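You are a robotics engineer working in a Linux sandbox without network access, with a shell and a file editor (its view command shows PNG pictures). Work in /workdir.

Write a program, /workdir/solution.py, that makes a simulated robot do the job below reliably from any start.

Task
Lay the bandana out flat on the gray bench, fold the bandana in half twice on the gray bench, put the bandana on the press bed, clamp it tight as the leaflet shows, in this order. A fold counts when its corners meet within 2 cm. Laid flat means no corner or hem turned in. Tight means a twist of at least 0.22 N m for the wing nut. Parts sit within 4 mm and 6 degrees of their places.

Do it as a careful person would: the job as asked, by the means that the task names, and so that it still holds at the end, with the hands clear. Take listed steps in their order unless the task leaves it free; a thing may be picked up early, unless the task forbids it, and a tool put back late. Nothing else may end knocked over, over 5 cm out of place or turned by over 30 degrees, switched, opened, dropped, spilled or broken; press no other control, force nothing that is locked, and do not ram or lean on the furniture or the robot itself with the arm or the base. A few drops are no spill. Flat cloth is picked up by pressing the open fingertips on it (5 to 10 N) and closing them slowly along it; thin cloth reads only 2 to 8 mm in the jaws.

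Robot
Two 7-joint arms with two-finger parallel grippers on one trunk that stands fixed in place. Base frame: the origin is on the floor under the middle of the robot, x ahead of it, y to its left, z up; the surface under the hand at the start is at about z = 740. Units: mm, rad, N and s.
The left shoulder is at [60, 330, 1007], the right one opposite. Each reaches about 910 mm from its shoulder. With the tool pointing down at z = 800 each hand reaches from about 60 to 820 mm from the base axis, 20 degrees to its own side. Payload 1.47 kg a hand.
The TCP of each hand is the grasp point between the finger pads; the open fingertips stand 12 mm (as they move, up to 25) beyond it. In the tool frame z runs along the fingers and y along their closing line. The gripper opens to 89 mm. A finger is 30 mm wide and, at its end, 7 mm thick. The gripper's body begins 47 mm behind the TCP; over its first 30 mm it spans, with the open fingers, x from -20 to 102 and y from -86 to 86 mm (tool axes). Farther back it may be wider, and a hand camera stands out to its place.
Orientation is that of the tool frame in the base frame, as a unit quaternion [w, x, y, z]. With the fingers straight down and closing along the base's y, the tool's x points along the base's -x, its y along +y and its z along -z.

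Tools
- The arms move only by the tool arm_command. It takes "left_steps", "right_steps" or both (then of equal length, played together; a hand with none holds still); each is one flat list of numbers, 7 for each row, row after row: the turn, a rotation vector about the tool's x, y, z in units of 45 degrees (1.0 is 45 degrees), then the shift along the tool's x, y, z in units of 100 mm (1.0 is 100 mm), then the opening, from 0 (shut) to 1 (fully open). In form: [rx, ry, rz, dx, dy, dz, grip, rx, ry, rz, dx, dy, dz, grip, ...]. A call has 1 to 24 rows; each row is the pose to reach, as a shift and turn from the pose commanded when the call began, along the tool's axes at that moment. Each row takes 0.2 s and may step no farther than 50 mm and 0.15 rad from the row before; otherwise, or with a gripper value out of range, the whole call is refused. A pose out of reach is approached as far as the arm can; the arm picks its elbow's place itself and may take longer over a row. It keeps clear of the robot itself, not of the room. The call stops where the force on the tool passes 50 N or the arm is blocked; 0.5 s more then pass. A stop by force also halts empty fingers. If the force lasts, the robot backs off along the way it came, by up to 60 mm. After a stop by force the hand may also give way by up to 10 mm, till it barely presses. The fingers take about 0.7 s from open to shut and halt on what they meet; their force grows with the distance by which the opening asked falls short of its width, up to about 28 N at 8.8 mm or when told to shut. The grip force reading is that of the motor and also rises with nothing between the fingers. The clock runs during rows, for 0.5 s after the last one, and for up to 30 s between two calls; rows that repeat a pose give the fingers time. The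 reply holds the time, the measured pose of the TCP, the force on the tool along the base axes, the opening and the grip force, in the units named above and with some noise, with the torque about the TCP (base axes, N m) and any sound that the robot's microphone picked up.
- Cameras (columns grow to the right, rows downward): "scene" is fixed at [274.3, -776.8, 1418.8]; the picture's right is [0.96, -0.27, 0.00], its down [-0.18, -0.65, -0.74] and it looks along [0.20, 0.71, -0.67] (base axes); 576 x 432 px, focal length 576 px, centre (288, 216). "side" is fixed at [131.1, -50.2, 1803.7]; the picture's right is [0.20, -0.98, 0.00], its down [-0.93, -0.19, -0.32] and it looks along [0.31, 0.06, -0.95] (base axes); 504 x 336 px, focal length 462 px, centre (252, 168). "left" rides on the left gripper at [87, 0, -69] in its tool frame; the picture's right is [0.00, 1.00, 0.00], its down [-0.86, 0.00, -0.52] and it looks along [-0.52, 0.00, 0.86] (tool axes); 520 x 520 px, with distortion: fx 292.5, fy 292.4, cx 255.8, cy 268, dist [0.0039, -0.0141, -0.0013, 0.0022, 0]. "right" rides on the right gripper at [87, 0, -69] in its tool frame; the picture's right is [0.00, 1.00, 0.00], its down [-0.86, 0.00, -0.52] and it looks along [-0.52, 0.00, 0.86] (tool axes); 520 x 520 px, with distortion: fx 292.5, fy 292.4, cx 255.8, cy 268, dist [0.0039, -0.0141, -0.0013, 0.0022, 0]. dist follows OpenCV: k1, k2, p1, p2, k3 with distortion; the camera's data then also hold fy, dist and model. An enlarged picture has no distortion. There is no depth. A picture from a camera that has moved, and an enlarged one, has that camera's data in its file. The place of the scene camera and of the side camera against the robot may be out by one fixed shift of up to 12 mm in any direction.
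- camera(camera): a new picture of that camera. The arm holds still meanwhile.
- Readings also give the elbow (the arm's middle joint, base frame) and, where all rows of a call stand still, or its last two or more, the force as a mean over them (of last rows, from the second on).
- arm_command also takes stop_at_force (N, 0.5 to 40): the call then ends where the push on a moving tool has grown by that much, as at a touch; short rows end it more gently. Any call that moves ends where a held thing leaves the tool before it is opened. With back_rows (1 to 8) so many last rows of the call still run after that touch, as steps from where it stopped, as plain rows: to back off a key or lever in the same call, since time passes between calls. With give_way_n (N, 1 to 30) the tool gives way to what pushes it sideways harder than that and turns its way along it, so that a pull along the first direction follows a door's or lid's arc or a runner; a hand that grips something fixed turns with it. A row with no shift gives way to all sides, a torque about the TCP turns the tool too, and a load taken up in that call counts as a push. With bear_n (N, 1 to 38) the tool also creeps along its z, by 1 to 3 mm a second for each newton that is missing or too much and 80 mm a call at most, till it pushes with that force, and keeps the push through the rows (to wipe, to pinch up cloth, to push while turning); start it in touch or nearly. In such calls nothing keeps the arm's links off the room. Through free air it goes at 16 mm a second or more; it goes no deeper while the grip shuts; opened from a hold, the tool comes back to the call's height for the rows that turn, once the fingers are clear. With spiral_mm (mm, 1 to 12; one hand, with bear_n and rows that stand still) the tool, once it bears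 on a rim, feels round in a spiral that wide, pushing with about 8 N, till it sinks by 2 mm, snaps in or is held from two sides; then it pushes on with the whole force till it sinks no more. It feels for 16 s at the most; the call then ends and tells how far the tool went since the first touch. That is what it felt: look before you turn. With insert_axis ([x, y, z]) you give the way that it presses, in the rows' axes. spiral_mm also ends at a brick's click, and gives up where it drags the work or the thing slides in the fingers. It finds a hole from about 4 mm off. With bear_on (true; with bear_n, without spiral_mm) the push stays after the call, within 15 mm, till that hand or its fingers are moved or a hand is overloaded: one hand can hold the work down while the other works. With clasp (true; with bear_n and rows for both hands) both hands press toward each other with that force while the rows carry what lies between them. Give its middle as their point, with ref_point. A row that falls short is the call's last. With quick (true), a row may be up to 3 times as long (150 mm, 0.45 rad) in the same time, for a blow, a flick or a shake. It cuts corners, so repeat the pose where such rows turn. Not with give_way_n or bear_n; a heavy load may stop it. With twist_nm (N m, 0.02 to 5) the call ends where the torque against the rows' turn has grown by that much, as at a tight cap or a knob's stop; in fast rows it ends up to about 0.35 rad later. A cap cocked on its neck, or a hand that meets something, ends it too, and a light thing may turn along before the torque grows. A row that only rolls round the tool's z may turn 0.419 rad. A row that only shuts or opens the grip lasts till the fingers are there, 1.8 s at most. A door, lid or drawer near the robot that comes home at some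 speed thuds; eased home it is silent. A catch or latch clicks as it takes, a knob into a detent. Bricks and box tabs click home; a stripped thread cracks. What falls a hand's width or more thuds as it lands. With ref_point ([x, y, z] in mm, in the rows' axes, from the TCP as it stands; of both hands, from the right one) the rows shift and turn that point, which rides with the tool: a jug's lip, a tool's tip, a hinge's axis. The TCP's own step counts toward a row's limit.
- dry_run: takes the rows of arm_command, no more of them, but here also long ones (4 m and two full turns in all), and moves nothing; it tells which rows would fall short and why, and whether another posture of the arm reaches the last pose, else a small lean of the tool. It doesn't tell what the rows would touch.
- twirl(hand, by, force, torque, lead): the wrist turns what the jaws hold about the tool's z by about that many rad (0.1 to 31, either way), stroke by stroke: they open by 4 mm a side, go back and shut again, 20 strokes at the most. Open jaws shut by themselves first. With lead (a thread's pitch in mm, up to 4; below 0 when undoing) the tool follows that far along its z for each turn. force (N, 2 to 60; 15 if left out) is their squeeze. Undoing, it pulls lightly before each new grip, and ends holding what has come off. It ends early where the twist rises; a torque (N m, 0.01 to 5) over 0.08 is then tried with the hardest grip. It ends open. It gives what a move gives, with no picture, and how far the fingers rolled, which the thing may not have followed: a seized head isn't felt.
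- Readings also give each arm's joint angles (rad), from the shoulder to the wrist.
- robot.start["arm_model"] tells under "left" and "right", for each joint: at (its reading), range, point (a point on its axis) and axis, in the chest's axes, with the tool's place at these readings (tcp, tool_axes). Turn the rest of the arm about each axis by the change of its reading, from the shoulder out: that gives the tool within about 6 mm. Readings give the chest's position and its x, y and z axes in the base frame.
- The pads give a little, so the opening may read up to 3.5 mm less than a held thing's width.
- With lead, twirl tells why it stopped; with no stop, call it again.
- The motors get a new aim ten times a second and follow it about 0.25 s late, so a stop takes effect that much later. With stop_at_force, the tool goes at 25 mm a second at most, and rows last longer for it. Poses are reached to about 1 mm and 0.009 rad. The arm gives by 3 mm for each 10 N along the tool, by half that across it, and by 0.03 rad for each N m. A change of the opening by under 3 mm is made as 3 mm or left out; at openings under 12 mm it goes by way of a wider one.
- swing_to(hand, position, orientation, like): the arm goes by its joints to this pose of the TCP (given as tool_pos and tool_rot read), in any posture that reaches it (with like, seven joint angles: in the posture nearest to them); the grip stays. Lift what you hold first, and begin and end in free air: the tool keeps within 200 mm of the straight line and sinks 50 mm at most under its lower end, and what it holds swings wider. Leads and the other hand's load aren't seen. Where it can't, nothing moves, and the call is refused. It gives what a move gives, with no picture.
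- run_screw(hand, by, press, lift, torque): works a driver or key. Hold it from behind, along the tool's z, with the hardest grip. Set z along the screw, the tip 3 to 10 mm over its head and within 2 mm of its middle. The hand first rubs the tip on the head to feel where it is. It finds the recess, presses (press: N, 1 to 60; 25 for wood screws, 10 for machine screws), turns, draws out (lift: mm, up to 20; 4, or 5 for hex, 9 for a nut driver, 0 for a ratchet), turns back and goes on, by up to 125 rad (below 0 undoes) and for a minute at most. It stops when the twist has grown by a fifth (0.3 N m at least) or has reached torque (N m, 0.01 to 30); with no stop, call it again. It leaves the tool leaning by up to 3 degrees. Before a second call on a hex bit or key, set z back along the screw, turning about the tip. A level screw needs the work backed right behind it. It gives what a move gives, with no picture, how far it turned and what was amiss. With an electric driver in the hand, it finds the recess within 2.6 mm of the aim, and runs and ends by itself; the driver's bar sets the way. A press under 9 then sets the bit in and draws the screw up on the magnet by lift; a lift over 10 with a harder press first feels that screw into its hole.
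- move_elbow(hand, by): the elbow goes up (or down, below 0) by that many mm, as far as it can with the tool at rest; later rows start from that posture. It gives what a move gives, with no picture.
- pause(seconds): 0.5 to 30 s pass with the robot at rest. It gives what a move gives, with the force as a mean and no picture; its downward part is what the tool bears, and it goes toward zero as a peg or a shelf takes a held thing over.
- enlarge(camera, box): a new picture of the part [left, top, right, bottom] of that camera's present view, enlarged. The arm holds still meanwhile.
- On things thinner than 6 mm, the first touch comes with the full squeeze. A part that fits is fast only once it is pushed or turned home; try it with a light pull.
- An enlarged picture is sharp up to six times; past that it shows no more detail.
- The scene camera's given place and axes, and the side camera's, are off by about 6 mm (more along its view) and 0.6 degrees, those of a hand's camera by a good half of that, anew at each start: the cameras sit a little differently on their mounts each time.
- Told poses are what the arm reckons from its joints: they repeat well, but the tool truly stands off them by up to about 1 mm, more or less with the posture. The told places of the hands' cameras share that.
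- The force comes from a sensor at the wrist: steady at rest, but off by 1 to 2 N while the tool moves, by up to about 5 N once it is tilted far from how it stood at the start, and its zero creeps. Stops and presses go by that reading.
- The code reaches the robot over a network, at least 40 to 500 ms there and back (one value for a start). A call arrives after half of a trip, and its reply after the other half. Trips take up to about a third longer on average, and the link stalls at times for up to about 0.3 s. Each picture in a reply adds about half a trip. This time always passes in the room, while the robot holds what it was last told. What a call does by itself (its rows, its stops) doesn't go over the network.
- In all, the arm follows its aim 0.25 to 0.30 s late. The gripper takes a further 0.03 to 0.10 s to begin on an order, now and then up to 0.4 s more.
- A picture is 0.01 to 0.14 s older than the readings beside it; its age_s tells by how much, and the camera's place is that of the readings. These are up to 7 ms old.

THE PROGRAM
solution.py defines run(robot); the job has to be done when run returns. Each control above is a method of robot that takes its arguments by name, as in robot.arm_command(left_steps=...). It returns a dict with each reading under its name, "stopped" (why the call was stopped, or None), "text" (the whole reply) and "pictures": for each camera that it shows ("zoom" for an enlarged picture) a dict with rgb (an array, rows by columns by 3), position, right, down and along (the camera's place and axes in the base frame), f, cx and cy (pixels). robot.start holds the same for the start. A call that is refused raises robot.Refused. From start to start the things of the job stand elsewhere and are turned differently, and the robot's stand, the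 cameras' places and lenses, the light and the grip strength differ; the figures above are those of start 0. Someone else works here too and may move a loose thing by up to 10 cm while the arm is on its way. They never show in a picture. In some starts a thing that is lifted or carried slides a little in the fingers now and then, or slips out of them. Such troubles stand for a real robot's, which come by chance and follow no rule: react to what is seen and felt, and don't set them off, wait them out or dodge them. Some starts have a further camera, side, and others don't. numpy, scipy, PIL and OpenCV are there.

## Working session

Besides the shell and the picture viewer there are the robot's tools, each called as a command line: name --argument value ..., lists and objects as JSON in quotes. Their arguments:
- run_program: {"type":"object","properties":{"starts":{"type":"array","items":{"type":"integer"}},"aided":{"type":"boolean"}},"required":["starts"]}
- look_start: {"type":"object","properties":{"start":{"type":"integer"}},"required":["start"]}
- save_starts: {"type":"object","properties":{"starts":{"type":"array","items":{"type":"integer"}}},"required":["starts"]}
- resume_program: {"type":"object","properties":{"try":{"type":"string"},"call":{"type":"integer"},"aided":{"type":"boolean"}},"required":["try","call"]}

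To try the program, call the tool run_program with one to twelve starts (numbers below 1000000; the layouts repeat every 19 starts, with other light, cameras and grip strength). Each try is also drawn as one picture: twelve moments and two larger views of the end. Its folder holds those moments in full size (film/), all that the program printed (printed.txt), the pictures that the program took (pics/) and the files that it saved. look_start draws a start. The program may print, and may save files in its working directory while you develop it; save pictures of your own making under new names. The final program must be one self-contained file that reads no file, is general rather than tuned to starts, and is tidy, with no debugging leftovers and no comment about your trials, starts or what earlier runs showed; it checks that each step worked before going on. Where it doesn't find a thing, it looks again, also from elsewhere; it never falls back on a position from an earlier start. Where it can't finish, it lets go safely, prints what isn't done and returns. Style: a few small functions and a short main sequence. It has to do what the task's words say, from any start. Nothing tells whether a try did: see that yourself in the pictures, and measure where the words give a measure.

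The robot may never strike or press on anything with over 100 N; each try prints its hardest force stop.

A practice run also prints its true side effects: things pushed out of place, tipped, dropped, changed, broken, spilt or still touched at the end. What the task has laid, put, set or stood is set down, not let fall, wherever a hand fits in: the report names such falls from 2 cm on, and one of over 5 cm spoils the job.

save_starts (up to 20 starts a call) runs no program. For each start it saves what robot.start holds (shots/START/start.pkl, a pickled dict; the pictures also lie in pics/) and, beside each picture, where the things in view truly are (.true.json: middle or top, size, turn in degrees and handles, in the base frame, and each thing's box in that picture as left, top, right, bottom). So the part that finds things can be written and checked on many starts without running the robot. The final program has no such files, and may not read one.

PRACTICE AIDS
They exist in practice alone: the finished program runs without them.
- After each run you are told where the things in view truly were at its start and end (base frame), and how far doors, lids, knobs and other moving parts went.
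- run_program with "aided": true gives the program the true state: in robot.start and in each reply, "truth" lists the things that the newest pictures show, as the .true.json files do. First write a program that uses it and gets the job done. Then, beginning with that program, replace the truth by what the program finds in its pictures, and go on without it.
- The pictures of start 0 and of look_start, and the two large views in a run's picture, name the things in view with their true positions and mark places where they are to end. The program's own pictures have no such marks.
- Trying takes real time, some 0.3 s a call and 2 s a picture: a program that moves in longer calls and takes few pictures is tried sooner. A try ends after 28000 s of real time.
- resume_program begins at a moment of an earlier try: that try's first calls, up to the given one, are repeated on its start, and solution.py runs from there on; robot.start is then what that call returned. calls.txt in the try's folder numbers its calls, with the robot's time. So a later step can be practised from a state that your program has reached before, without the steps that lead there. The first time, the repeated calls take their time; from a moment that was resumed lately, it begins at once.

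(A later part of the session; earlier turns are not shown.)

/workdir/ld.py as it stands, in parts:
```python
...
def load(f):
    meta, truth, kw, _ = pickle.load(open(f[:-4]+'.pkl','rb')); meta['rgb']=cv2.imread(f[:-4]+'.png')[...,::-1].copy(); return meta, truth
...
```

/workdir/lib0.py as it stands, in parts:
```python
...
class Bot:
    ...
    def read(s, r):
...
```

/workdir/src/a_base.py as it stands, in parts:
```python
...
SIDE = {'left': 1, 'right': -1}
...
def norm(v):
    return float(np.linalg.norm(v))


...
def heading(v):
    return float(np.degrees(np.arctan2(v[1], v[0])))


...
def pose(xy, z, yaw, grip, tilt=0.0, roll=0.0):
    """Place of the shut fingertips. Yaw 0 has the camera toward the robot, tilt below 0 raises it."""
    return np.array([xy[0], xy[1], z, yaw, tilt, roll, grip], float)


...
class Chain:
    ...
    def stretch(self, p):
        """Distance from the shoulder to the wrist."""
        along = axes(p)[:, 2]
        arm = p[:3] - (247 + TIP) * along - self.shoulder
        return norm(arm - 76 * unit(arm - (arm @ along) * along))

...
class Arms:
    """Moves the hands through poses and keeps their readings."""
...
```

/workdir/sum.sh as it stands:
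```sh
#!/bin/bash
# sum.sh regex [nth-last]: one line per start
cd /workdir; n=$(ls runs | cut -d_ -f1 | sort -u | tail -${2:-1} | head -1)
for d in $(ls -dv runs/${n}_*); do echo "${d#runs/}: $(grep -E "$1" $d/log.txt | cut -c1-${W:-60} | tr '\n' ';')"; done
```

run_program --starts '[0,6,12,3,9,15,1]' --aided true

```text
start 0: the program ran to its end; ended at 129 s after 48 calls; force stops 0; side effects: none; picture: runs/031_start0/film.png
truly, at the start (base frame, mm): bandana middle [508.0, 29.0, 767.0], its own corners [[420.0, 99.0, 741.0], [506.0, 31.0, 741.0], [565.0, -64.0, 741.0], [513.0, 75.0, 779.0]], 17% lying open; gray bench top [618.0, -10.0, 740.0], turned -90.0 degrees; press bed top [433.0, -335.0, 756.0], turned -90.0 degrees; diamond resist plate middle [438.0, 283.0, 770.0], turned -85.0 degrees; pressure puck middle [319.0, 211.0, 757.0], turned -85.0 degrees; clamp bar middle [425.0, 417.0, 762.0], turned -85.0 degrees; stop collar middle [347.0, 345.0, 757.0], turned -85.0 degrees; steel washer middle [528.0, 230.0, 757.0], turned -85.0 degrees; stop collar middle [516.0, 360.0, 757.0], turned -85.0 degrees; steel washer middle [587.0, 236.0, 757.0], turned -85.0 degrees; wing nut middle [244.0, 289.0, 748.0], turned 0.0 degrees; wing nut middle [663.0, 260.0, 748.0], turned 60.0 degrees; press parts board middle [434.0, 317.0, 750.0], turned -85.0 degrees; shibori press middle [433.0, -335.0, 782.0], turned -90.0 degrees; press leaflet middle [770.0, -76.0, 873.0], turned -75.0 degrees
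truly, at the end (base frame, mm): bandana middle [408.0, -634.0, 756.0], its own corners [[271.0, -578.0, 741.0], [434.0, -648.0, 741.0], [501.0, -635.0, 741.0], [432.0, -693.0, 759.0]], 26% lying open; gray bench top [618.0, -10.0, 740.0], turned -90.0 degrees; press bed top [433.0, -335.0, 756.0], turned -90.0 degrees; diamond resist plate middle [439.0, 282.0, 770.0], turned -85.0 degrees; pressure puck middle [319.0, 211.0, 757.0], turned -85.0 degrees; clamp bar middle [425.0, 417.0, 762.0], turned -85.0 degrees; stop collar middle [347.0, 345.0, 757.0], turned -85.0 degrees; steel washer middle [528.0, 230.0, 757.0], turned -85.0 degrees; stop collar middle [516.0, 360.0, 757.0], turned -85.0 degrees; steel washer middle [587.0, 236.0, 757.0], turned -85.0 degrees; wing nut middle [244.0, 289.0, 748.0], turned 0.0 degrees; wing nut middle [663.0, 260.0, 748.0], turned 60.0 degrees; press parts board middle [434.0, 317.0, 750.0], turned -85.0 degrees; shibori press middle [433.0, -335.0, 782.0], turned -90.0 degrees
exception, see log

start 6: the program ran to its end; ended at 105 s after 46 calls; force stops 0; side effects: none; picture: runs/031_start6/film.png
truly, at the start (base frame, mm): bandana middle [450.0, 114.0, 761.0], its own corners [[373.0, 186.0, 741.0], [436.0, 114.0, 741.0], [547.0, 51.0, 741.0], [422.0, 130.0, 776.0]], 18% lying open; gray bench top [618.0, 90.0, 740.0], turned -90.0 degrees; press bed top [433.0, -235.0, 756.0], turned -90.0 degrees; diamond resist plate middle [417.0, 398.0, 770.0], turned -93.0 degrees; pressure puck middle [290.0, 344.0, 757.0], turned -93.0 degrees; clamp bar middle [424.0, 533.0, 762.0], turned -93.0 degrees; stop collar middle [336.0, 472.0, 757.0], turned -93.0 degrees; steel washer middle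 [499.0, 334.0, 757.0], turned -93.0 degrees; stop collar middle [505.0, 464.0, 757.0], turned -93.0 degrees; steel washer middle [559.0, 332.0, 757.0], turned -93.0 degrees; wing nut middle [241.0, 370.0, 756.0], turned 150.0 degrees; wing nut middle [649.0, 342.0, 748.0], turned -70.0 degrees; press parts board middle [419.0, 433.0, 750.0], turned -93.0 degrees; shibori press middle [433.0, -235.0, 782.0], turned -90.0 degrees
truly, at the end (base frame, mm): bandana middle [426.0, -526.0, 762.0], its own corners [[357.0, -454.0, 741.0], [423.0, -532.0, 741.0], [526.0, -553.0, 741.0], [404.0, -522.0, 808.0]], 17% lying open; gray bench top [618.0, 90.0, 740.0], turned -90.0 degrees; press bed top [433.0, -235.0, 756.0], turned -90.0 degrees; diamond resist plate middle [417.0, 398.0, 770.0], turned -93.0 degrees; pressure puck middle [290.0, 344.0, 757.0], turned -93.0 degrees; clamp bar middle [424.0, 533.0, 762.0], turned -93.0 degrees; stop collar middle [336.0, 472.0, 757.0], turned -93.0 degrees; steel washer middle [499.0, 334.0, 757.0], turned -93.0 degrees; stop collar middle [505.0, 464.0, 757.0], turned -93.0 degrees; steel washer middle [559.0, 332.0, 757.0], turned -96.0 degrees; wing nut middle [239.0, 371.0, 756.0], turned 150.0 degrees; wing nut middle [649.0, 342.0, 748.0], turned -70.0 degrees; press parts board middle [419.0, 433.0, 750.0], turned -93.0 degrees; shibori press middle [433.0, -235.0, 782.0], turned -90.0 degrees; press leaflet middle [767.0, 12.0, 873.0], turned -104.0 degrees
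exception, see log

start 12: the program ran to its end; ended at 626 s after 287 calls; force stops 1, the hardest at 50 N; side effects: none; picture: runs/031_start12/film.png
truly, at the start (base frame, mm): bandana middle [568.0, 127.0, 766.0], its own corners [[481.0, 193.0, 751.0], [558.0, 133.0, 741.0], [645.0, 76.0, 741.0], [562.0, 153.0, 799.0]], 14% lying open; gray bench top [718.0, 140.0, 740.0], turned -90.0 degrees; press bed top [533.0, -185.0, 756.0], turned -90.0 degrees; diamond resist plate middle [560.0, 468.0, 770.0], turned 89.0 degrees; pressure puck middle [537.0, 344.0, 755.0], turned -99.0 degrees; clamp bar middle [530.0, 580.0, 762.0], turned -96.0 degrees; stop collar middle [438.0, 525.0, 757.0], turned -96.0 degrees; steel washer middle [593.0, 377.0, 757.0], turned -96.0 degrees; stop collar middle [607.0, 506.0, 757.0], turned -96.0 degrees; steel washer middle [652.0, 370.0, 757.0], turned -96.0 degrees; wing nut middle [356.0, 488.0, 756.0], turned 75.0 degrees; wing nut middle [828.0, 383.0, 748.0], turned 114.0 degrees; press parts board middle [519.0, 480.0, 750.0], turned -96.0 degrees; shibori press middle [533.0, -185.0, 782.0], turned -90.0 degrees
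truly, at the end (base frame, mm): bandana middle [515.0, -474.0, 760.0], its own corners [[445.0, -393.0, 746.0], [511.0, -475.0, 740.0], [595.0, -531.0, 741.0], [510.0, -481.0, 814.0]], 17% lying open; gray bench top [718.0, 140.0, 740.0], turned -90.0 degrees; press bed top [533.0, -185.0, 756.0], turned -90.0 degrees; diamond resist plate middle [534.0, -185.0, 777.0], turned 90.0 degrees; pressure puck middle [534.0, -185.0, 784.0], turned -105.0 degrees; clamp bar middle [534.0, -184.0, 801.0], turned -90.0 degrees; stop collar middle [674.0, -184.0, 760.0], turned -97.0 degrees; steel washer middle [443.0, 76.0, 741.0], turned -105.0 degrees; stop collar middle [393.0, -184.0, 760.0], turned -103.0 degrees; steel washer middle [652.0, 370.0, 757.0], turned -96.0 degrees; wing nut middle [357.0, 490.0, 756.0], turned 75.0 degrees; wing nut middle [828.0, 383.0, 748.0], turned 114.0 degrees; press parts board middle [519.0, 480.0, 750.0], turned -96.0 degrees; shibori press middle [533.0, -185.0, 782.0], turned -90.0 degrees; press leaflet middle [865.0, 26.0, 873.0], turned -92.0 degrees
exception, see log

start 3: the program ran to its end; ended at 697 s after 325 calls; force stops 0; side effects: none; picture: runs/031_start3/film.png
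truly, at the start (base frame, mm): bandana middle [487.0, 83.0, 767.0], its own corners [[382.0, 121.0, 741.0], [480.0, 81.0, 741.0], [556.0, 15.0, 741.0], [483.0, 125.0, 792.0]], 16% lying open; gray bench top [668.0, 40.0, 740.0], turned -90.0 degrees; press bed top [483.0, -285.0, 756.0], turned -90.0 degrees; diamond resist plate middle [483.0, 330.0, 770.0], turned -90.0 degrees; pressure puck middle [358.0, 270.0, 757.0], turned -90.0 degrees; clamp bar middle [515.0, 496.0, 757.0], turned 103.0 degrees; stop collar middle [398.0, 400.0, 757.0], turned -90.0 degrees; steel washer middle [568.0, 270.0, 757.0], turned -90.0 degrees; stop collar middle [568.0, 400.0, 757.0], turned -90.0 degrees; steel washer middle [628.0, 270.0, 757.0], turned -90.0 degrees; wing nut middle [308.0, 307.0, 756.0], turned 86.0 degrees; wing nut middle [765.0, 291.0, 748.0], turned 41.0 degrees; shibori press middle [483.0, -285.0, 782.0], turned -90.0 degrees; press parts board middle [483.0, 365.0, 750.0], turned -90.0 degrees; press leaflet middle [792.0, -1.0, 873.0], turned -82.0 degrees
truly, at the end (base frame, mm): bandana middle [474.0, -571.0, 766.0], its own corners [[362.0, -541.0, 741.0], [479.0, -586.0, 741.0], [523.0, -642.0, 741.0], [474.0, -540.0, 801.0]], 15% lying open; gray bench top [668.0, 40.0, 740.0], turned -90.0 degrees; press bed top [483.0, -285.0, 756.0], turned -90.0 degrees; diamond resist plate middle [484.0, -285.0, 777.0], turned -90.0 degrees; pressure puck middle [484.0, -285.0, 784.0], turned -91.0 degrees; clamp bar middle [483.0, -285.0, 801.0], turned 90.0 degrees; stop collar middle [624.0, -285.0, 760.0], turned -90.0 degrees; steel washer middle [418.0, -90.0, 741.0], turned -119.0 degrees; stop collar middle [343.0, -284.0, 760.0], turned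 -129.0 degrees; steel washer middle [628.0, 270.0, 757.0], turned -90.0 degrees; wing nut middle [308.0, 309.0, 756.0], turned 86.0 degrees; wing nut middle [765.0, 291.0, 748.0], turned 41.0 degrees; press parts board middle [483.0, 365.0, 750.0], turned -90.0 degrees; shibori press middle [483.0, -285.0, 782.0], turned -90.0 degrees; press leaflet middle [792.0, -1.0, 873.0], turned -82.0 degrees
exception, see log

start 9: the program ran to its end; ended at 799 s after 456 calls; force stops 2, the hardest at 50 N; side effects: none; picture: runs/031_start9/film.png
truly, at the start (base frame, mm): bandana middle [384.0, 149.0, 761.0], its own corners [[270.0, 156.0, 751.0], [372.0, 153.0, 741.0], [500.0, 115.0, 741.0], [340.0, 163.0, 778.0]], 18% lying open; gray bench top [618.0, 140.0, 740.0], turned -90.0 degrees; press bed top [433.0, -185.0, 756.0], turned -90.0 degrees; diamond resist plate middle [412.0, 426.0, 770.0], turned -87.0 degrees; pressure puck middle [291.0, 359.0, 757.0], turned -87.0 degrees; clamp bar middle [390.0, 595.0, 756.0], turned 87.0 degrees; stop collar middle [324.0, 491.0, 757.0], turned -87.0 degrees; steel washer middle [500.0, 371.0, 757.0], turned -87.0 degrees; stop collar middle [493.0, 501.0, 757.0], turned -87.0 degrees; steel washer middle [560.0, 374.0, 757.0], turned -87.0 degrees; wing nut middle [242.0, 457.0, 756.0], turned 141.0 degrees; wing nut middle [643.0, 405.0, 748.0], turned -73.0 degrees; press parts board middle [410.0, 461.0, 750.0], turned -87.0 degrees; shibori press middle [433.0, -185.0, 782.0], turned -90.0 degrees; press leaflet middle [762.0, 137.0, 873.0], turned -92.0 degrees
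truly, at the end (base frame, mm): bandana middle [417.0, -484.0, 759.0], its own corners [[300.0, -455.0, 741.0], [430.0, -499.0, 741.0], [499.0, -448.0, 741.0], [355.0, -524.0, 753.0]], 20% lying open; gray bench top [618.0, 140.0, 740.0], turned -90.0 degrees; press bed top [433.0, -185.0, 756.0], turned -90.0 degrees; diamond resist plate middle [412.0, 426.0, 770.0], turned -87.0 degrees; pressure puck middle [291.0, 359.0, 757.0], turned -87.0 degrees; clamp bar middle [390.0, 595.0, 756.0], turned 87.0 degrees; stop collar middle [324.0, 491.0, 757.0], turned -87.0 degrees; steel washer middle [500.0, 371.0, 757.0], turned -87.0 degrees; stop collar middle [493.0, 501.0, 757.0], turned -87.0 degrees; steel washer middle [429.0, 78.0, 741.0], turned -80.0 degrees; wing nut middle [244.0, 456.0, 756.0], turned 141.0 degrees; wing nut middle [643.0, 405.0, 748.0], turned -73.0 degrees; press parts board middle [410.0, 461.0, 750.0], turned -87.0 degrees; shibori press middle [433.0, -185.0, 782.0], turned -90.0 degrees; press leaflet middle [762.0, 137.0, 873.0], turned -92.0 degrees

start 15: the program ran to its end; ended at 800 s after 459 calls; force stops 1, the hardest at 50 N; side effects: none; picture: runs/031_start15/film.png
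truly, at the start (base frame, mm): bandana middle [527.0, 12.0, 760.0], its own corners [[418.0, 37.0, 750.0], [521.0, 19.0, 741.0], [641.0, 3.0, 741.0], [478.0, 21.0, 770.0]], 18% lying open; gray bench top [668.0, 40.0, 740.0], turned -90.0 degrees; press bed top [483.0, -285.0, 756.0], turned -90.0 degrees; diamond resist plate middle [474.0, 325.0, 770.0], turned -88.0 degrees; pressure puck middle [351.0, 262.0, 757.0], turned -88.0 degrees; clamp bar middle [471.0, 460.0, 762.0], turned -88.0 degrees; stop collar middle [387.0, 393.0, 757.0], turned -88.0 degrees; steel washer middle [561.0, 268.0, 757.0], turned -88.0 degrees; stop collar middle [557.0, 398.0, 757.0], turned -88.0 degrees; steel washer middle [621.0, 269.0, 757.0], turned -88.0 degrees; wing nut middle [296.0, 329.0, 756.0], turned -3.0 degrees; wing nut middle [694.0, 398.0, 748.0], turned 102.0 degrees; shibori press middle [483.0, -285.0, 782.0], turned -90.0 degrees; press leaflet middle [843.0, -49.0, 873.0], turned -81.0 degrees; press parts board middle [473.0, 360.0, 750.0], turned -88.0 degrees
truly, at the end (base frame, mm): bandana middle [459.0, -572.0, 762.0], its own corners [[374.0, -514.0, 748.0], [461.0, -562.0, 741.0], [545.0, -564.0, 741.0], [403.0, -550.0, 787.0]], 15% lying open; gray bench top [668.0, 40.0, 740.0], turned -90.0 degrees; press bed top [483.0, -285.0, 756.0], turned -90.0 degrees; diamond resist plate middle [474.0, 325.0, 770.0], turned -88.0 degrees; pressure puck middle [351.0, 262.0, 757.0], turned -88.0 degrees; clamp bar middle [471.0, 460.0, 762.0], turned -88.0 degrees; stop collar middle [387.0, 393.0, 757.0], turned -88.0 degrees; steel washer middle [439.0, -12.0, 741.0], turned -86.0 degrees; stop collar middle [557.0, 398.0, 757.0], turned -88.0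 degrees; steel washer middle [621.0, 269.0, 757.0], turned -88.0 degrees; wing nut middle [289.0, 328.0, 754.0], turned -5.0 degrees; wing nut middle [694.0, 398.0, 748.0], turned 102.0 degrees; press parts board middle [473.0, 360.0, 750.0], turned -88.0 degrees; shibori press middle [483.0, -285.0, 782.0], turned -90.0 degrees; press leaflet middle [843.0, -49.0, 873.0], turned -81.0 degrees

start 1: the program ran to its end; ended at 845 s after 518 calls; force stops 2, the hardest at 50 N; side effects: none; picture: runs/031_start1/film.png
truly, at the start (base frame, mm): bandana middle [399.0, 95.0, 760.0], its own corners [[308.0, 144.0, 742.0], [394.0, 98.0, 741.0], [501.0, 36.0, 741.0], [353.0, 109.0, 770.0]], 18% lying open; gray bench top [618.0, 90.0, 740.0], turned -90.0 degrees; press bed top [433.0, -235.0, 756.0], turned -90.0 degrees; diamond resist plate middle [433.0, 380.0, 770.0], turned -90.0 degrees; pressure puck middle [308.0, 320.0, 757.0], turned -90.0 degrees; clamp bar middle [433.0, 515.0, 762.0], turned -90.0 degrees; stop collar middle [348.0, 450.0, 757.0], turned -90.0 degrees; steel washer middle [518.0, 320.0, 757.0], turned -90.0 degrees; stop collar middle [518.0, 450.0, 757.0], turned -90.0 degrees; steel washer middle [578.0, 320.0, 757.0], turned -90.0 degrees; wing nut middle [255.0, 393.0, 756.0], turned 98.0 degrees; wing nut middle [672.0, 339.0, 748.0], turned 33.0 degrees; press parts board middle [433.0, 415.0, 750.0], turned -90.0 degrees; shibori press middle [433.0, -235.0, 782.0], turned -90.0 degrees; press leaflet middle [747.0, 51.0, 873.0], turned -89.0 degrees
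truly, at the end (base frame, mm): bandana middle [421.0, -533.0, 763.0], its own corners [[345.0, -478.0, 749.0], [436.0, -527.0, 741.0], [509.0, -567.0, 741.0], [385.0, -517.0, 782.0]], 16% lying open; gray bench top [618.0, 90.0, 740.0], turned -90.0 degrees; press bed top [433.0, -235.0, 756.0], turned -90.0 degrees; diamond resist plate middle [433.0, 380.0, 770.0], turned -90.0 degrees; pressure puck middle [308.0, 320.0, 757.0], turned -90.0 degrees; clamp bar middle [433.0, 515.0, 762.0], turned -90.0 degrees; stop collar middle [348.0, 450.0, 757.0], turned -90.0 degrees; steel washer middle [518.0, 320.0, 757.0], turned -90.0 degrees; stop collar middle [518.0, 450.0, 757.0], turned -90.0 degrees; steel washer middle [399.0, 26.0, 741.0], turned -98.0 degrees; wing nut middle [256.0, 391.0, 756.0], turned 98.0 degrees; wing nut middle [672.0, 339.0, 748.0], turned 33.0 degrees; press parts board middle [433.0, 415.0, 750.0], turned -90.0 degrees; shibori press middle [433.0, -235.0, 782.0], turned -90.0 degrees; press leaflet middle [747.0, 51.0, 873.0], turned -89.0 degrees
```

```bash
cd /workdir && cat runs/031_*/log.txt | grep WASHER | sort -k8,8n -k10,10n -k4,4n | cut -c8- ; W=200 ./sum.sh 'Error|Trouble|Missing'
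```

```text
-- rel 0 yaw -177.0 press 2 asked 0.0 shut 741.8 F 2.4 w 0.0 ff 22 -> 0.0 0.0 ff 21 741.0 0
-- rel 0 yaw -178.0 press 2 asked 0.0 shut 740.3 F 1.2 w 23.7 ff 28 -> 23.7 0.0 ff 16 741.0 0
-- rel 15 yaw -130.0 press 2 asked 0.0 shut 741.5 F 0.2 w 0.0 ff 21 -> 0.0 0.0 ff 20 741.0 0
-- rel 15 yaw -135.0 press 2 asked 0.0 shut 741.4 F 0.2 w 0.0 ff 21 -> 0.0 0.0 ff 21 741.0 0
-- rel 15 yaw -193.0 press 2 asked 0.0 shut 741.4 F 1.1 w 0.0 ff 22 -> 0.0 0.0 ff 22 741.0 0
-- rel 15 yaw -195.0 press 2 asked 0.0 shut 741.4 F 0.8 w 0.0 ff 20 -> 0.0 0.0 ff 19 741.0 0
-- rel 15 yaw -87.0 press 2 asked 0.0 shut 741.3 F 0.7 w 0.0 ff 21 -> 0.0 0.0 ff 21 741.0 0
-- rel 15 yaw -100.0 press 2 asked 21.6 shut 741.5 F 3.9 w 21.6 ff 0 -> 21.6 21.6 ff 0 741.0 0
-- rel 15 yaw -103.0 press 2 asked 21.6 shut 741.5 F 2.9 w 22.5 ff 7 -> 22.9 22.9 ff 0 741.0 0
-- rel 15 yaw -104.0 press 2 asked 21.6 shut 740.9 F -0.2 w 22.5 ff 0 -> 22.1 22.1 ff 0 741.0 0
-- rel 15 yaw -132.0 press 2 asked 21.6 shut 742.3 F 1.2 w 21.6 ff 0 -> 21.6 21.6 ff 0 741.0 0
-- rel 15 yaw -147.0 press 2 asked 21.6 shut 741.3 F 2.6 w 22.2 ff 2 -> 21.1 21.1 ff 0 741.0 0
-- rel 15 yaw -148.0 press 2 asked 21.6 shut 742.2 F 0.8 w 21.4 ff 0 -> 21.4 21.4 ff 0 741.0 0
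-- rel 15 yaw -102.0 press 2 asked 22.1 shut 740.2 F 1.0 w 22.8 ff 3 -> 21.6 21.6 ff 0 741.0 0
-- rel 15 yaw -144.0 press 2 asked 22.1 shut 740.4 F 2.6 w 22.6 ff 3 -> 22.6 21.4 ff 0 741.0 0
-- rel 15 yaw -190.0 press 2 asked 22.1 shut 741.5 F 3.7 w 22.0 ff 7 -> 22.4 22.4 ff 0 741.0 0
-- rel 15 yaw -192.0 press 2 asked 22.1 shut 740.8 F 3.1 w 22.8 ff 6 -> 20.0 20.0 ff 0 741.0 0
OK rel 15 yaw -192.0 press 2 asked 22.1 shut 740.0 F 3.0 w 23.2 ff 3 -> 23.2 22.8 ff 3 745.0 1
-- rel 0 yaw -147.0 press 2 asked 22.4 shut 740.1 F 2.6 w 23.7 ff 28 -> 23.7 22.4 ff 0 741.0 0
-- rel 15 yaw -193.0 press 2 asked 22.5 shut 740.8 F 2.4 w 23.1 ff 0 -> 23.1 22.9 ff 0 741.0 0
-- rel 15 yaw -130.0 press 2 asked 22.8 shut 740.3 F 1.0 w 22.8 ff 3 -> 21.6 21.6 ff 0 741.0 0
-- rel 15 yaw -178.0 press 2 asked 22.8 shut 740.0 F 0.5 w 23.0 ff 0 -> 23.0 23.0 ff 0 741.0 0
-- rel 15 yaw -194.0 press 2 asked 22.8 shut 740.6 F 0.5 w 23.1 ff 2 -> 21.6 21.6 ff 0 741.0 0
-- rel 15 yaw -88.0 press 2 asked 22.8 shut 741.9 F 3.2 w 21.1 ff 2 -> 23.0 23.0 ff 0 741.0 0
-- rel 0 yaw -177.0 press 2 asked 22.9 shut 741.1 F 2.0 w 23.1 ff 3 -> 22.1 22.1 ff 0 741.0 0
OK rel 0 yaw -127.0 press 2 asked 22.9 shut 740.2 F 2.0 w 24.2 ff 2 -> 24.2 24.2 ff 2 746.0 0
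-- rel 0 yaw -127.0 press 2 asked 23.3 shut 740.3 F 6.1 w 23.8 ff 0 -> 23.8 23.8 ff 0 741.0 0
-- rel 0 yaw -179.0 press 2 asked 23.3 shut 743.1 F 0.1 w 23.2 ff 0 -> 23.2 23.2 ff 0 741.0 0
-- rel 0 yaw -87.0 press 2 asked 23.3 shut 740.4 F 2.8 w 23.9 ff 4 -> 22.1 22.1 ff 0 741.0 0
OK rel 0 yaw -192.0 press 2 asked 23.3 shut 740.1 F 0.4 w 24.2 ff 10 -> 24.2 24.2 ff 10 746.0 0
OK rel 0 yaw -87.0 press 2 asked 23.3 shut 739.9 F 0.8 w 23.9 ff 1 -> 23.9 23.9 ff 2 746.0 0
-- rel 0 yaw -176.0 press 2 asked 23.6 shut 740.6 F 0.6 w 23.9 ff 2 -> 22.9 22.9 ff 0 741.0 0
-- rel 0 yaw -177.0 press 2 asked 23.6 shut 742.2 F 3.2 w 21.2 ff 0 -> 23.1 23.1 ff 0 741.0 0
-- rel 0 yaw -87.0 press 2 asked 23.6 shut 740.5 F 0.4 w 23.5 ff 2 -> 22.9 22.9 ff 0 741.0 0
-- rel 0 yaw -89.0 press 2 asked 23.6 shut 740.5 F 0.5 w 23.9 ff 0 -> 23.9 23.9 ff 0 741.0 0
OK rel 0 yaw -145.0 press 2 asked 23.6 shut 740.1 F 3.0 w 23.9 ff 6 -> 23.9 23.9 ff 6 746.0 0
OK rel 0 yaw -189.0 press 2 asked 23.6 shut 740.4 F 0.2 w 24.2 ff 2 -> 24.2 24.2 ff 2 747.0 0
OK rel 0 yaw -193.0 press 2 asked 23.6 shut 740.1 F 2.6 w 24.2 ff 1 -> 24.2 24.2 ff 0 746.0 0
OK rel 0 yaw -85.0 press 2 asked 23.6 shut 740.1 F 2.8 w 23.9 ff 0 -> 23.9 23.7 ff 0 746.0 0
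OK rel 0 yaw -99.0 press 2 asked 23.6 shut 740.0 F 1.4 w 24.2 ff 1 -> 24.2 24.2 ff 1 746.0 0
-- rel 0 yaw -146.0 press 6 asked 0.0 shut 741.1 F 6.7 w 0.0 ff 22 -> 0.0 0.0 ff 23 741.0 0
-- rel 0 yaw -193.0 press 6 asked 0.0 shut 740.1 F 5.7 w 23.8 ff 26 -> 23.8 0.0 ff 19 741.0 0
-- rel 0 yaw -86.0 press 6 asked 0.0 shut 741.5 F 3.9 w 0.0 ff 7 -> 0.0 0.0 ff 23 741.0 0
-- rel 15 yaw -103.0 press 6 asked 0.0 shut 741.1 F 5.1 w 0.0 ff 22 -> 0.0 0.0 ff 22 741.0 0
-- rel 15 yaw -103.0 press 6 asked 0.0 shut 741.5 F 0.2 w 0.0 ff 22 -> 0.0 0.0 ff 22 741.0 0
-- rel 15 yaw -132.0 press 6 asked 0.0 shut 741.8 F 0.4 w 0.0 ff 22 -> 0.0 0.0 ff 23 741.0 0
-- rel 15 yaw -82.0 press 6 asked 0.0 shut 741.1 F 6.3 w 0.0 ff 20 -> 0.0 0.0 ff 21 741.0 0
-- rel 15 yaw -83.0 press 6 asked 0.0 shut 741.3 F 7.4 w 0.0 ff 20 -> 0.0 0.0 ff 20 741.0 0
-- rel 15 yaw -87.0 press 6 asked 0.0 shut 741.4 F -0.4 w 0.0 ff 20 -> 0.0 0.0 ff 20 741.0 0
-- rel 15 yaw -134.0 press 6 asked 21.6 shut 742.1 F 1.2 w 22.0 ff 0 -> 22.0 22.0 ff 0 741.0 0
-- rel 15 yaw -135.0 press 6 asked 21.6 shut 742.4 F 1.2 w 22.1 ff 0 -> 22.1 22.1 ff 0 741.0 0
-- rel 15 yaw -190.0 press 6 asked 21.6 shut 742.5 F 0.6 w 22.1 ff 0 -> 22.1 22.1 ff 0 741.0 0
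-- rel 15 yaw -194.0 press 6 asked 21.6 shut 742.1 F 1.0 w 21.1 ff 0 -> 21.1 21.1 ff 0 741.0 0
-- rel 15 yaw -195.0 press 6 asked 21.6 shut 740.3 F 6.3 w 22.6 ff 17 -> 22.2 22.2 ff 0 741.0 0
OK rel 15 yaw -177.0 press 6 asked 21.6 shut 740.0 F 5.8 w 22.6 ff 17 -> 22.6 22.6 ff 17 746.0 0
OK rel 15 yaw -177.0 press 6 asked 21.6 shut 740.2 F 5.1 w 23.0 ff 18 -> 23.0 23.0 ff 18 746.0 1
-- rel 15 yaw -104.0 press 6 asked 22.1 shut 740.1 F 5.4 w 23.0 ff 2 -> 22.6 21.8 ff 0 741.0 0
-- rel 15 yaw -132.0 press 6 asked 22.1 shut 740.0 F 5.8 w 23.2 ff 6 -> 20.4 20.4 ff 0 741.0 0
-- rel 15 yaw -133.0 press 6 asked 22.1 shut 742.5 F 1.0 w 22.1 ff 0 -> 22.1 22.1 ff 0 741.0 0
-- rel 15 yaw -192.0 press 6 asked 22.1 shut 742.9 F 1.1 w 21.6 ff 0 -> 21.6 21.6 ff 0 741.0 0
-- rel 15 yaw -194.0 press 6 asked 22.1 shut 740.7 F 7.1 w 23.1 ff 3 -> 21.6 21.6 ff 0 741.0 0
OK rel 15 yaw -174.0 press 6 asked 22.1 shut 740.3 F 5.3 w 23.0 ff 1 -> 23.0 23.0 ff 2 746.0 0
-- rel 0 yaw -147.0 press 6 asked 22.4 shut 740.3 F 5.9 w 23.9 ff 4 -> 22.4 22.4 ff 0 741.0 0
OK rel 0 yaw -87.0 press 6 asked 22.4 shut 740.2 F 6.0 w 23.7 ff 27 -> 23.7 23.7 ff 27 746.0 0
-- rel 15 yaw -103.0 press 6 asked 22.5 shut 740.0 F 6.1 w 23.2 ff 4 -> 21.1 21.1 ff 0 741.0 0
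-- rel 15 yaw -132.0 press 6 asked 22.5 shut 740.7 F 5.5 w 23.1 ff 4 -> 20.8 20.8 ff 0 741.0 0
-- rel 15 yaw -133.0 press 6 asked 22.5 shut 740.3 F 7.1 w 23.1 ff 6 -> 20.4 20.4 ff 0 741.0 0
-- rel 15 yaw -87.0 press 6 asked 22.5 shut 740.2 F 5.0 w 23.0 ff 9 -> 21.8 21.8 ff 0 741.0 0
OK rel 15 yaw -100.0 press 6 asked 22.5 shut 739.9 F 6.0 w 23.2 ff 2 -> 23.2 23.2 ff 2 745.0 0
OK rel 15 yaw -103.0 press 6 asked 22.5 shut 740.3 F 7.2 w 23.1 ff 1 -> 23.1 23.1 ff 1 746.0 1
OK rel 15 yaw -81.0 press 6 asked 22.5 shut 740.1 F 5.6 w 23.0 ff 2 -> 23.0 22.6 ff 2 746.0 1
-- rel 15 yaw -104.0 press 6 asked 22.8 shut 740.0 F 7.1 w 23.2 ff 4 -> 21.1 21.1 ff 0 741.0 0
OK rel 15 yaw -177.0 press 6 asked 22.8 shut 740.1 F 5.8 w 22.6 ff 8 -> 23.0 22.6 ff 8 747.0 0
OK rel 15 yaw -192.0 press 6 asked 22.8 shut 740.1 F 5.6 w 23.2 ff 1 -> 23.2 23.2 ff 0 746.0 1
OK rel 15 yaw -193.0 press 6 asked 22.8 shut 740.2 F 6.6 w 23.2 ff 1 -> 23.2 23.2 ff 0 746.0 0
OK rel 0 yaw -174.0 press 6 asked 22.9 shut 740.0 F 6.2 w 23.9 ff 6 -> 23.9 23.9 ff 6 746.0 0
OK rel 0 yaw -178.0 press 6 asked 22.9 shut 740.2 F 0.8 w 23.9 ff 3 -> 23.9 23.9 ff 3 746.0 2
-- rel 0 yaw -192.0 press 6 asked 23.3 shut 740.1 F 6.6 w 24.2 ff 10 -> 23.0 23.0 ff 0 741.0 0
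OK rel 0 yaw -102.0 press 6 asked 23.3 shut 740.3 F 6.7 w 24.2 ff 9 -> 24.2 24.2 ff 9 746.0 1
OK rel 0 yaw -178.0 press 6 asked 23.3 shut 740.1 F 6.3 w 23.9 ff 5 -> 23.9 23.9 ff 5 746.0 0
-- rel 0 yaw -149.0 press 18 asked 0.0 shut 740.1 F 15.6 w 23.8 ff 26 -> 0.0 0.0 ff 20 741.0 0
-- rel 0 yaw -193.0 press 18 asked 0.0 shut 740.2 F 19.7 w 23.8 ff 25 -> 23.8 0.0 ff 21 741.0 0
-- rel 0 yaw -96.0 press 18 asked 0.0 shut 740.0 F 18.7 w 23.8 ff 26 -> 23.8 0.0 ff 21 741.0 0
-- rel 15 yaw -101.0 press 18 asked 0.0 shut 741.4 F 15.6 w 0.0 ff 5 -> 0.0 0.0 ff 4 741.0 0
-- rel 15 yaw -105.0 press 18 asked 0.0 shut 741.9 F 16.4 w 2.1 ff 3 -> 0.0 0.0 ff 1 741.0 0
-- rel 15 yaw -191.0 press 18 asked 0.0 shut 740.5 F 18.3 w 22.9 ff 28 -> 0.0 0.0 ff 23 741.0 0
-- rel 15 yaw -192.0 press 18 asked 0.0 shut 740.2 F 18.1 w 22.8 ff 27 -> 0.0 0.0 ff 22 741.0 0
-- rel 15 yaw -193.0 press 18 asked 0.0 shut 740.6 F 17.3 w 22.9 ff 28 -> 0.0 0.0 ff 22 741.0 0
-- rel 15 yaw -87.0 press 18 asked 0.0 shut 740.2 F 18.2 w 22.6 ff 26 -> 0.0 0.0 ff 21 741.0 0
-- rel 15 yaw -103.0 press 18 asked 21.6 shut 742.2 F 0.6 w 21.6 ff 0 -> 21.6 21.6 ff 0 741.0 0
-- rel 15 yaw -142.0 press 18 asked 21.6 shut 740.0 F 18.0 w 22.6 ff 17 -> 21.1 21.1 ff 0 741.0 0
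-- rel 15 yaw -192.0 press 18 asked 21.6 shut 740.5 F 16.8 w 23.1 ff 18 -> 21.6 21.6 ff 0 741.0 0
-- rel 15 yaw -192.0 press 18 asked 21.6 shut 740.6 F 17.4 w 23.1 ff 16 -> 21.2 21.2 ff 0 741.0 0
OK rel 15 yaw -102.0 press 18 asked 21.6 shut 740.3 F 18.4 w 23.1 ff 19 -> 23.1 23.1 ff 19 744.0 2
OK rel 15 yaw -178.0 press 18 asked 21.6 shut 740.0 F 17.8 w 22.6 ff 17 -> 22.6 22.6 ff 17 744.0 0
OK rel 15 yaw -178.0 press 18 asked 21.6 shut 740.1 F 19.1 w 23.0 ff 18 -> 23.0 23.0 ff 17 744.0 0
-- rel 15 yaw -103.0 press 18 asked 22.1 shut 740.4 F 17.9 w 23.1 ff 3 -> 22.9 21.6 ff 0 741.0 0
-- rel 15 yaw -129.0 press 18 asked 22.1 shut 741.1 F 3.1 w 22.4 ff 6 -> 22.8 22.8 ff 0 741.0 0
-- rel 15 yaw -193.0 press 18 asked 22.1 shut 740.2 F 17.2 w 22.8 ff 26 -> 22.0 22.0 ff 0 741.0 0
OK rel 15 yaw -84.0 press 18 asked 22.1 shut 740.1 F 17.9 w 22.6 ff 25 -> 21.8 21.8 ff 0 745.0 18
-- rel 0 yaw -177.0 press 18 asked 22.4 shut 740.6 F 17.9 w 23.5 ff 28 -> 22.5 22.5 ff 0 741.0 0
OK rel 0 yaw -144.0 press 18 asked 22.4 shut 740.2 F 19.2 w 23.7 ff 27 -> 23.7 23.7 ff 27 745.0 0
OK rel 0 yaw -178.0 press 18 asked 22.4 shut 740.3 F 18.2 w 23.7 ff 27 -> 23.7 23.7 ff 26 745.0 0
-- rel 15 yaw -133.0 press 18 asked 22.5 shut 740.6 F 17.2 w 23.1 ff 3 -> 23.1 21.2 ff 0 741.0 0
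-- rel 15 yaw -192.0 press 18 asked 22.5 shut 742.3 F 2.9 w 18.9 ff 0 -> 22.1 22.1 ff 0 741.0 0
OK rel 15 yaw -134.0 press 18 asked 22.5 shut 740.0 F 18.2 w 23.0 ff 13 -> 23.0 23.0 ff 13 745.0 1
-- rel 15 yaw -126.0 press 18 asked 22.8 shut 740.5 F 17.0 w 23.1 ff 6 -> 23.1 23.9 ff 0 741.0 0
-- rel 15 yaw -148.0 press 18 asked 22.8 shut 740.3 F 1.2 w 22.6 ff 0 -> 22.6 22.6 ff 0 741.0 0
-- rel 15 yaw -171.0 press 18 asked 22.8 shut 740.2 F 15.5 w 23.0 ff 10 -> 22.6 22.6 ff 0 741.0 0
-- rel 15 yaw -189.0 press 18 asked 22.8 shut 740.2 F 17.1 w 23.2 ff 6 -> 21.1 21.1 ff 5 742.0 5
-- rel 0 yaw -174.0 press 18 asked 22.9 shut 739.4 F 13.5 w 27.6 ff 0 -> 23.9 23.9 ff 2 741.0 0
-- rel 0 yaw -179.0 press 18 asked 22.9 shut 739.8 F 13.7 w 25.6 ff 0 -> 23.2 23.2 ff 2 741.0 0
-- rel 0 yaw -189.0 press 18 asked 22.9 shut 739.7 F 13.9 w 26.1 ff 0 -> 23.0 23.0 ff 0 741.0 0
-- rel 0 yaw -88.0 press 18 asked 22.9 shut 742.4 F 4.7 w 17.2 ff 0 -> 22.5 22.5 ff 0 741.0 0
-- rel 0 yaw -133.0 press 18 asked 23.3 shut 740.1 F 19.2 w 24.2 ff 11 -> 23.8 23.8 ff 0 741.0 0
-- rel 0 yaw -177.0 press 18 asked 23.3 shut 740.2 F 19.4 w 27.9 ff 8 -> 23.5 23.5 ff 3 741.0 1
OK rel 0 yaw -87.0 press 18 asked 23.3 shut 740.3 F 0.3 w 23.9 ff 4 -> 23.9 23.9 ff 4 746.0 0
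OK rel 0 yaw -98.0 press 18 asked 23.3 shut 740.0 F 13.5 w 25.0 ff 0 -> 24.2 24.2 ff 2 745.0 0
-- rel 0 yaw -148.0 press 18 asked 23.6 shut 740.5 F 18.9 w 23.9 ff 5 -> 23.5 21.6 ff 0 741.0 0
-- rel 0 yaw -186.0 press 18 asked 23.6 shut 740.0 F 16.4 w 24.2 ff 14 -> 25.4 24.2 ff 2 741.0 0
OK rel 0 yaw -148.0 press 18 asked 23.6 shut 740.0 F 17.7 w 23.9 ff 5 -> 23.9 23.9 ff 4 745.0 0
OK rel 0 yaw -98.0 press 18 asked 23.6 shut 740.1 F 18.0 w 24.2 ff 8 -> 24.2 24.2 ff 7 745.0 0
031_start0:     raise Trouble('the %s is not in the hand' % kind);<run_path>.Trouble: the plate is not in the hand;
031_start1: 
031_start3:     raise Missing('the %s could not be mounted' % kind);<run_path>.Missing: the washer could not be mounted;
031_start6:     raise Trouble('the %s is not in the hand' % kind);<run_path>.Trouble: the washer is not in the hand;
031_start9: 
031_start12:     raise Missing('the %s could not be mounted' % kind);<run_path>.Missing: the washer could not be mounted;
031_start15: 
```

```bash
cd /workdir && cat > m6.py <<'E'
import pickle, json, numpy as np
exec(open('src/a_base.py').read())
for i in range(19):
    st = pickle.load(open('shots/%d/start.pkl' % i, 'rb'))
    th = {}
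    for c in ('scene','side','left','right'):
        try:
            for t in json.load(open('shots/%d/pics/000_%s.true.json' % (i, c)))['things']: th.setdefault(t['name'], set()).add(tuple(t.get('centre', t.get('top'))))
        except FileNotFoundError: pass
    press = np.array(list(th['press bed'])[0][:2]); a = Arms(type('R', (), {'start': st}))
    out = []
    for h, pts in (('left', [np.r_[press + [s * 140, 0], 810] for s in (-1, 1)]), ('right', [np.r_[w[:2], 751] for w in sorted(th.get('steel washer', []))])):
        ch = a.chain[h]
        for p in pts:
            yaw = heading(p - ch.shoulder) + 180 * SIDE[h]
            ok = [t for t in range(0, 90, 5) if ch.stretch(pose(p, p[2], yaw, 0, -t)) < 632]
            out.append('%s %4.0f tilt %s' % (h[0], norm((p - ch.shoulder)[:2]), ok[0] if ok else 'none'))
    print(i, press, a.chain['left'].shoulder.round(), out)
E
python3 m6.py
```

```text
0 [ 433. -335.] [  60.  330. 1007.] ['l  705 tilt 5', 'l  840 tilt 35', 'r  730 tilt 5', 'r  773 tilt 15']
1 [ 433. -235.] [  60.  330. 1007.] ['l  611 tilt 0', 'l  763 tilt 15', 'r  795 tilt 20', 'r  831 tilt 35']
2 [ 483. -185.] [  60.  330. 1007.] ['l  588 tilt 0', 'l  763 tilt 15', 'r  855 tilt 40', 'r  890 tilt none']
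3 [ 483. -285.] [  60.  330. 1007.] ['l  677 tilt 0', 'l  834 tilt 30', 'r  786 tilt 20', 'r  826 tilt 30']
4 [ 433. -235.] [  60.  330. 1007.] ['l  611 tilt 0', 'l  763 tilt 15', 'r  803 tilt 25', 'r  839 tilt 35']
5 [ 433. -185.] [  60.  330. 1007.] ['l  565 tilt 0', 'l  727 tilt 5', 'r  853 tilt 40', 'r  888 tilt none']
6 [ 433. -235.] [  60.  330. 1007.] ['l  611 tilt 0', 'l  763 tilt 15', 'r  796 tilt 25', 'r  829 tilt 30']
7 [ 483. -235.] [  60.  330. 1007.] ['l  632 tilt 0', 'l  797 tilt 25', 'r  866 tilt 45', 'r  906 tilt none']
8 [ 533. -135.] [  60.  330. 1007.] ['l  572 tilt 0', 'l  770 tilt 15', 'r  938 tilt none', 'r  973 tilt none']
9 [ 433. -185.] [  60.  330. 1007.] ['l  565 tilt 0', 'l  727 tilt 5', 'r  827 tilt 30', 'r  863 tilt 45']
10 [ 433. -335.] [  60.  330. 1007.] ['l  705 tilt 5', 'l  840 tilt 35', 'r  724 tilt 5', 'r  763 tilt 15']
11 [ 533. -285.] [  60.  330. 1007.] ['l  699 tilt 0', 'l  868 tilt 45', 'r  816 tilt 30', 'r  859 tilt 45']
12 [ 533. -185.] [  60.  330. 1007.] ['l  613 tilt 0', 'l  801 tilt 25', 'r  885 tilt none', 'r  917 tilt none']
13 [ 533. -285.] [  60.  330. 1007.] ['l  699 tilt 0', 'l  868 tilt 45', 'r  799 tilt 25', 'r  839 tilt 35']
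14 [ 483. -335.] [  60.  330. 1007.] ['l  722 tilt 5', 'l  871 tilt 45', 'r  791 tilt 20', 'r  833 tilt 35']
15 [ 483. -285.] [  60.  330. 1007.] ['l  677 tilt 0', 'l  834 tilt 30', 'r  780 tilt 20', 'r  821 tilt 30']
16 [ 433. -235.] [  60.  330. 1007.] ['l  611 tilt 0', 'l  763 tilt 15', 'r  839 tilt 35', 'r  878 tilt none']
17 [ 533. -285.] [  60.  330. 1007.] ['l  699 tilt 0', 'l  868 tilt 45', 'r  795 tilt 20', 'r  835 tilt 35']
18 [ 433. -285.] [  60.  330. 1007.] ['l  658 tilt 0', 'l  801 tilt 25', 'r  751 tilt 10', 'r  785 tilt 20']
```

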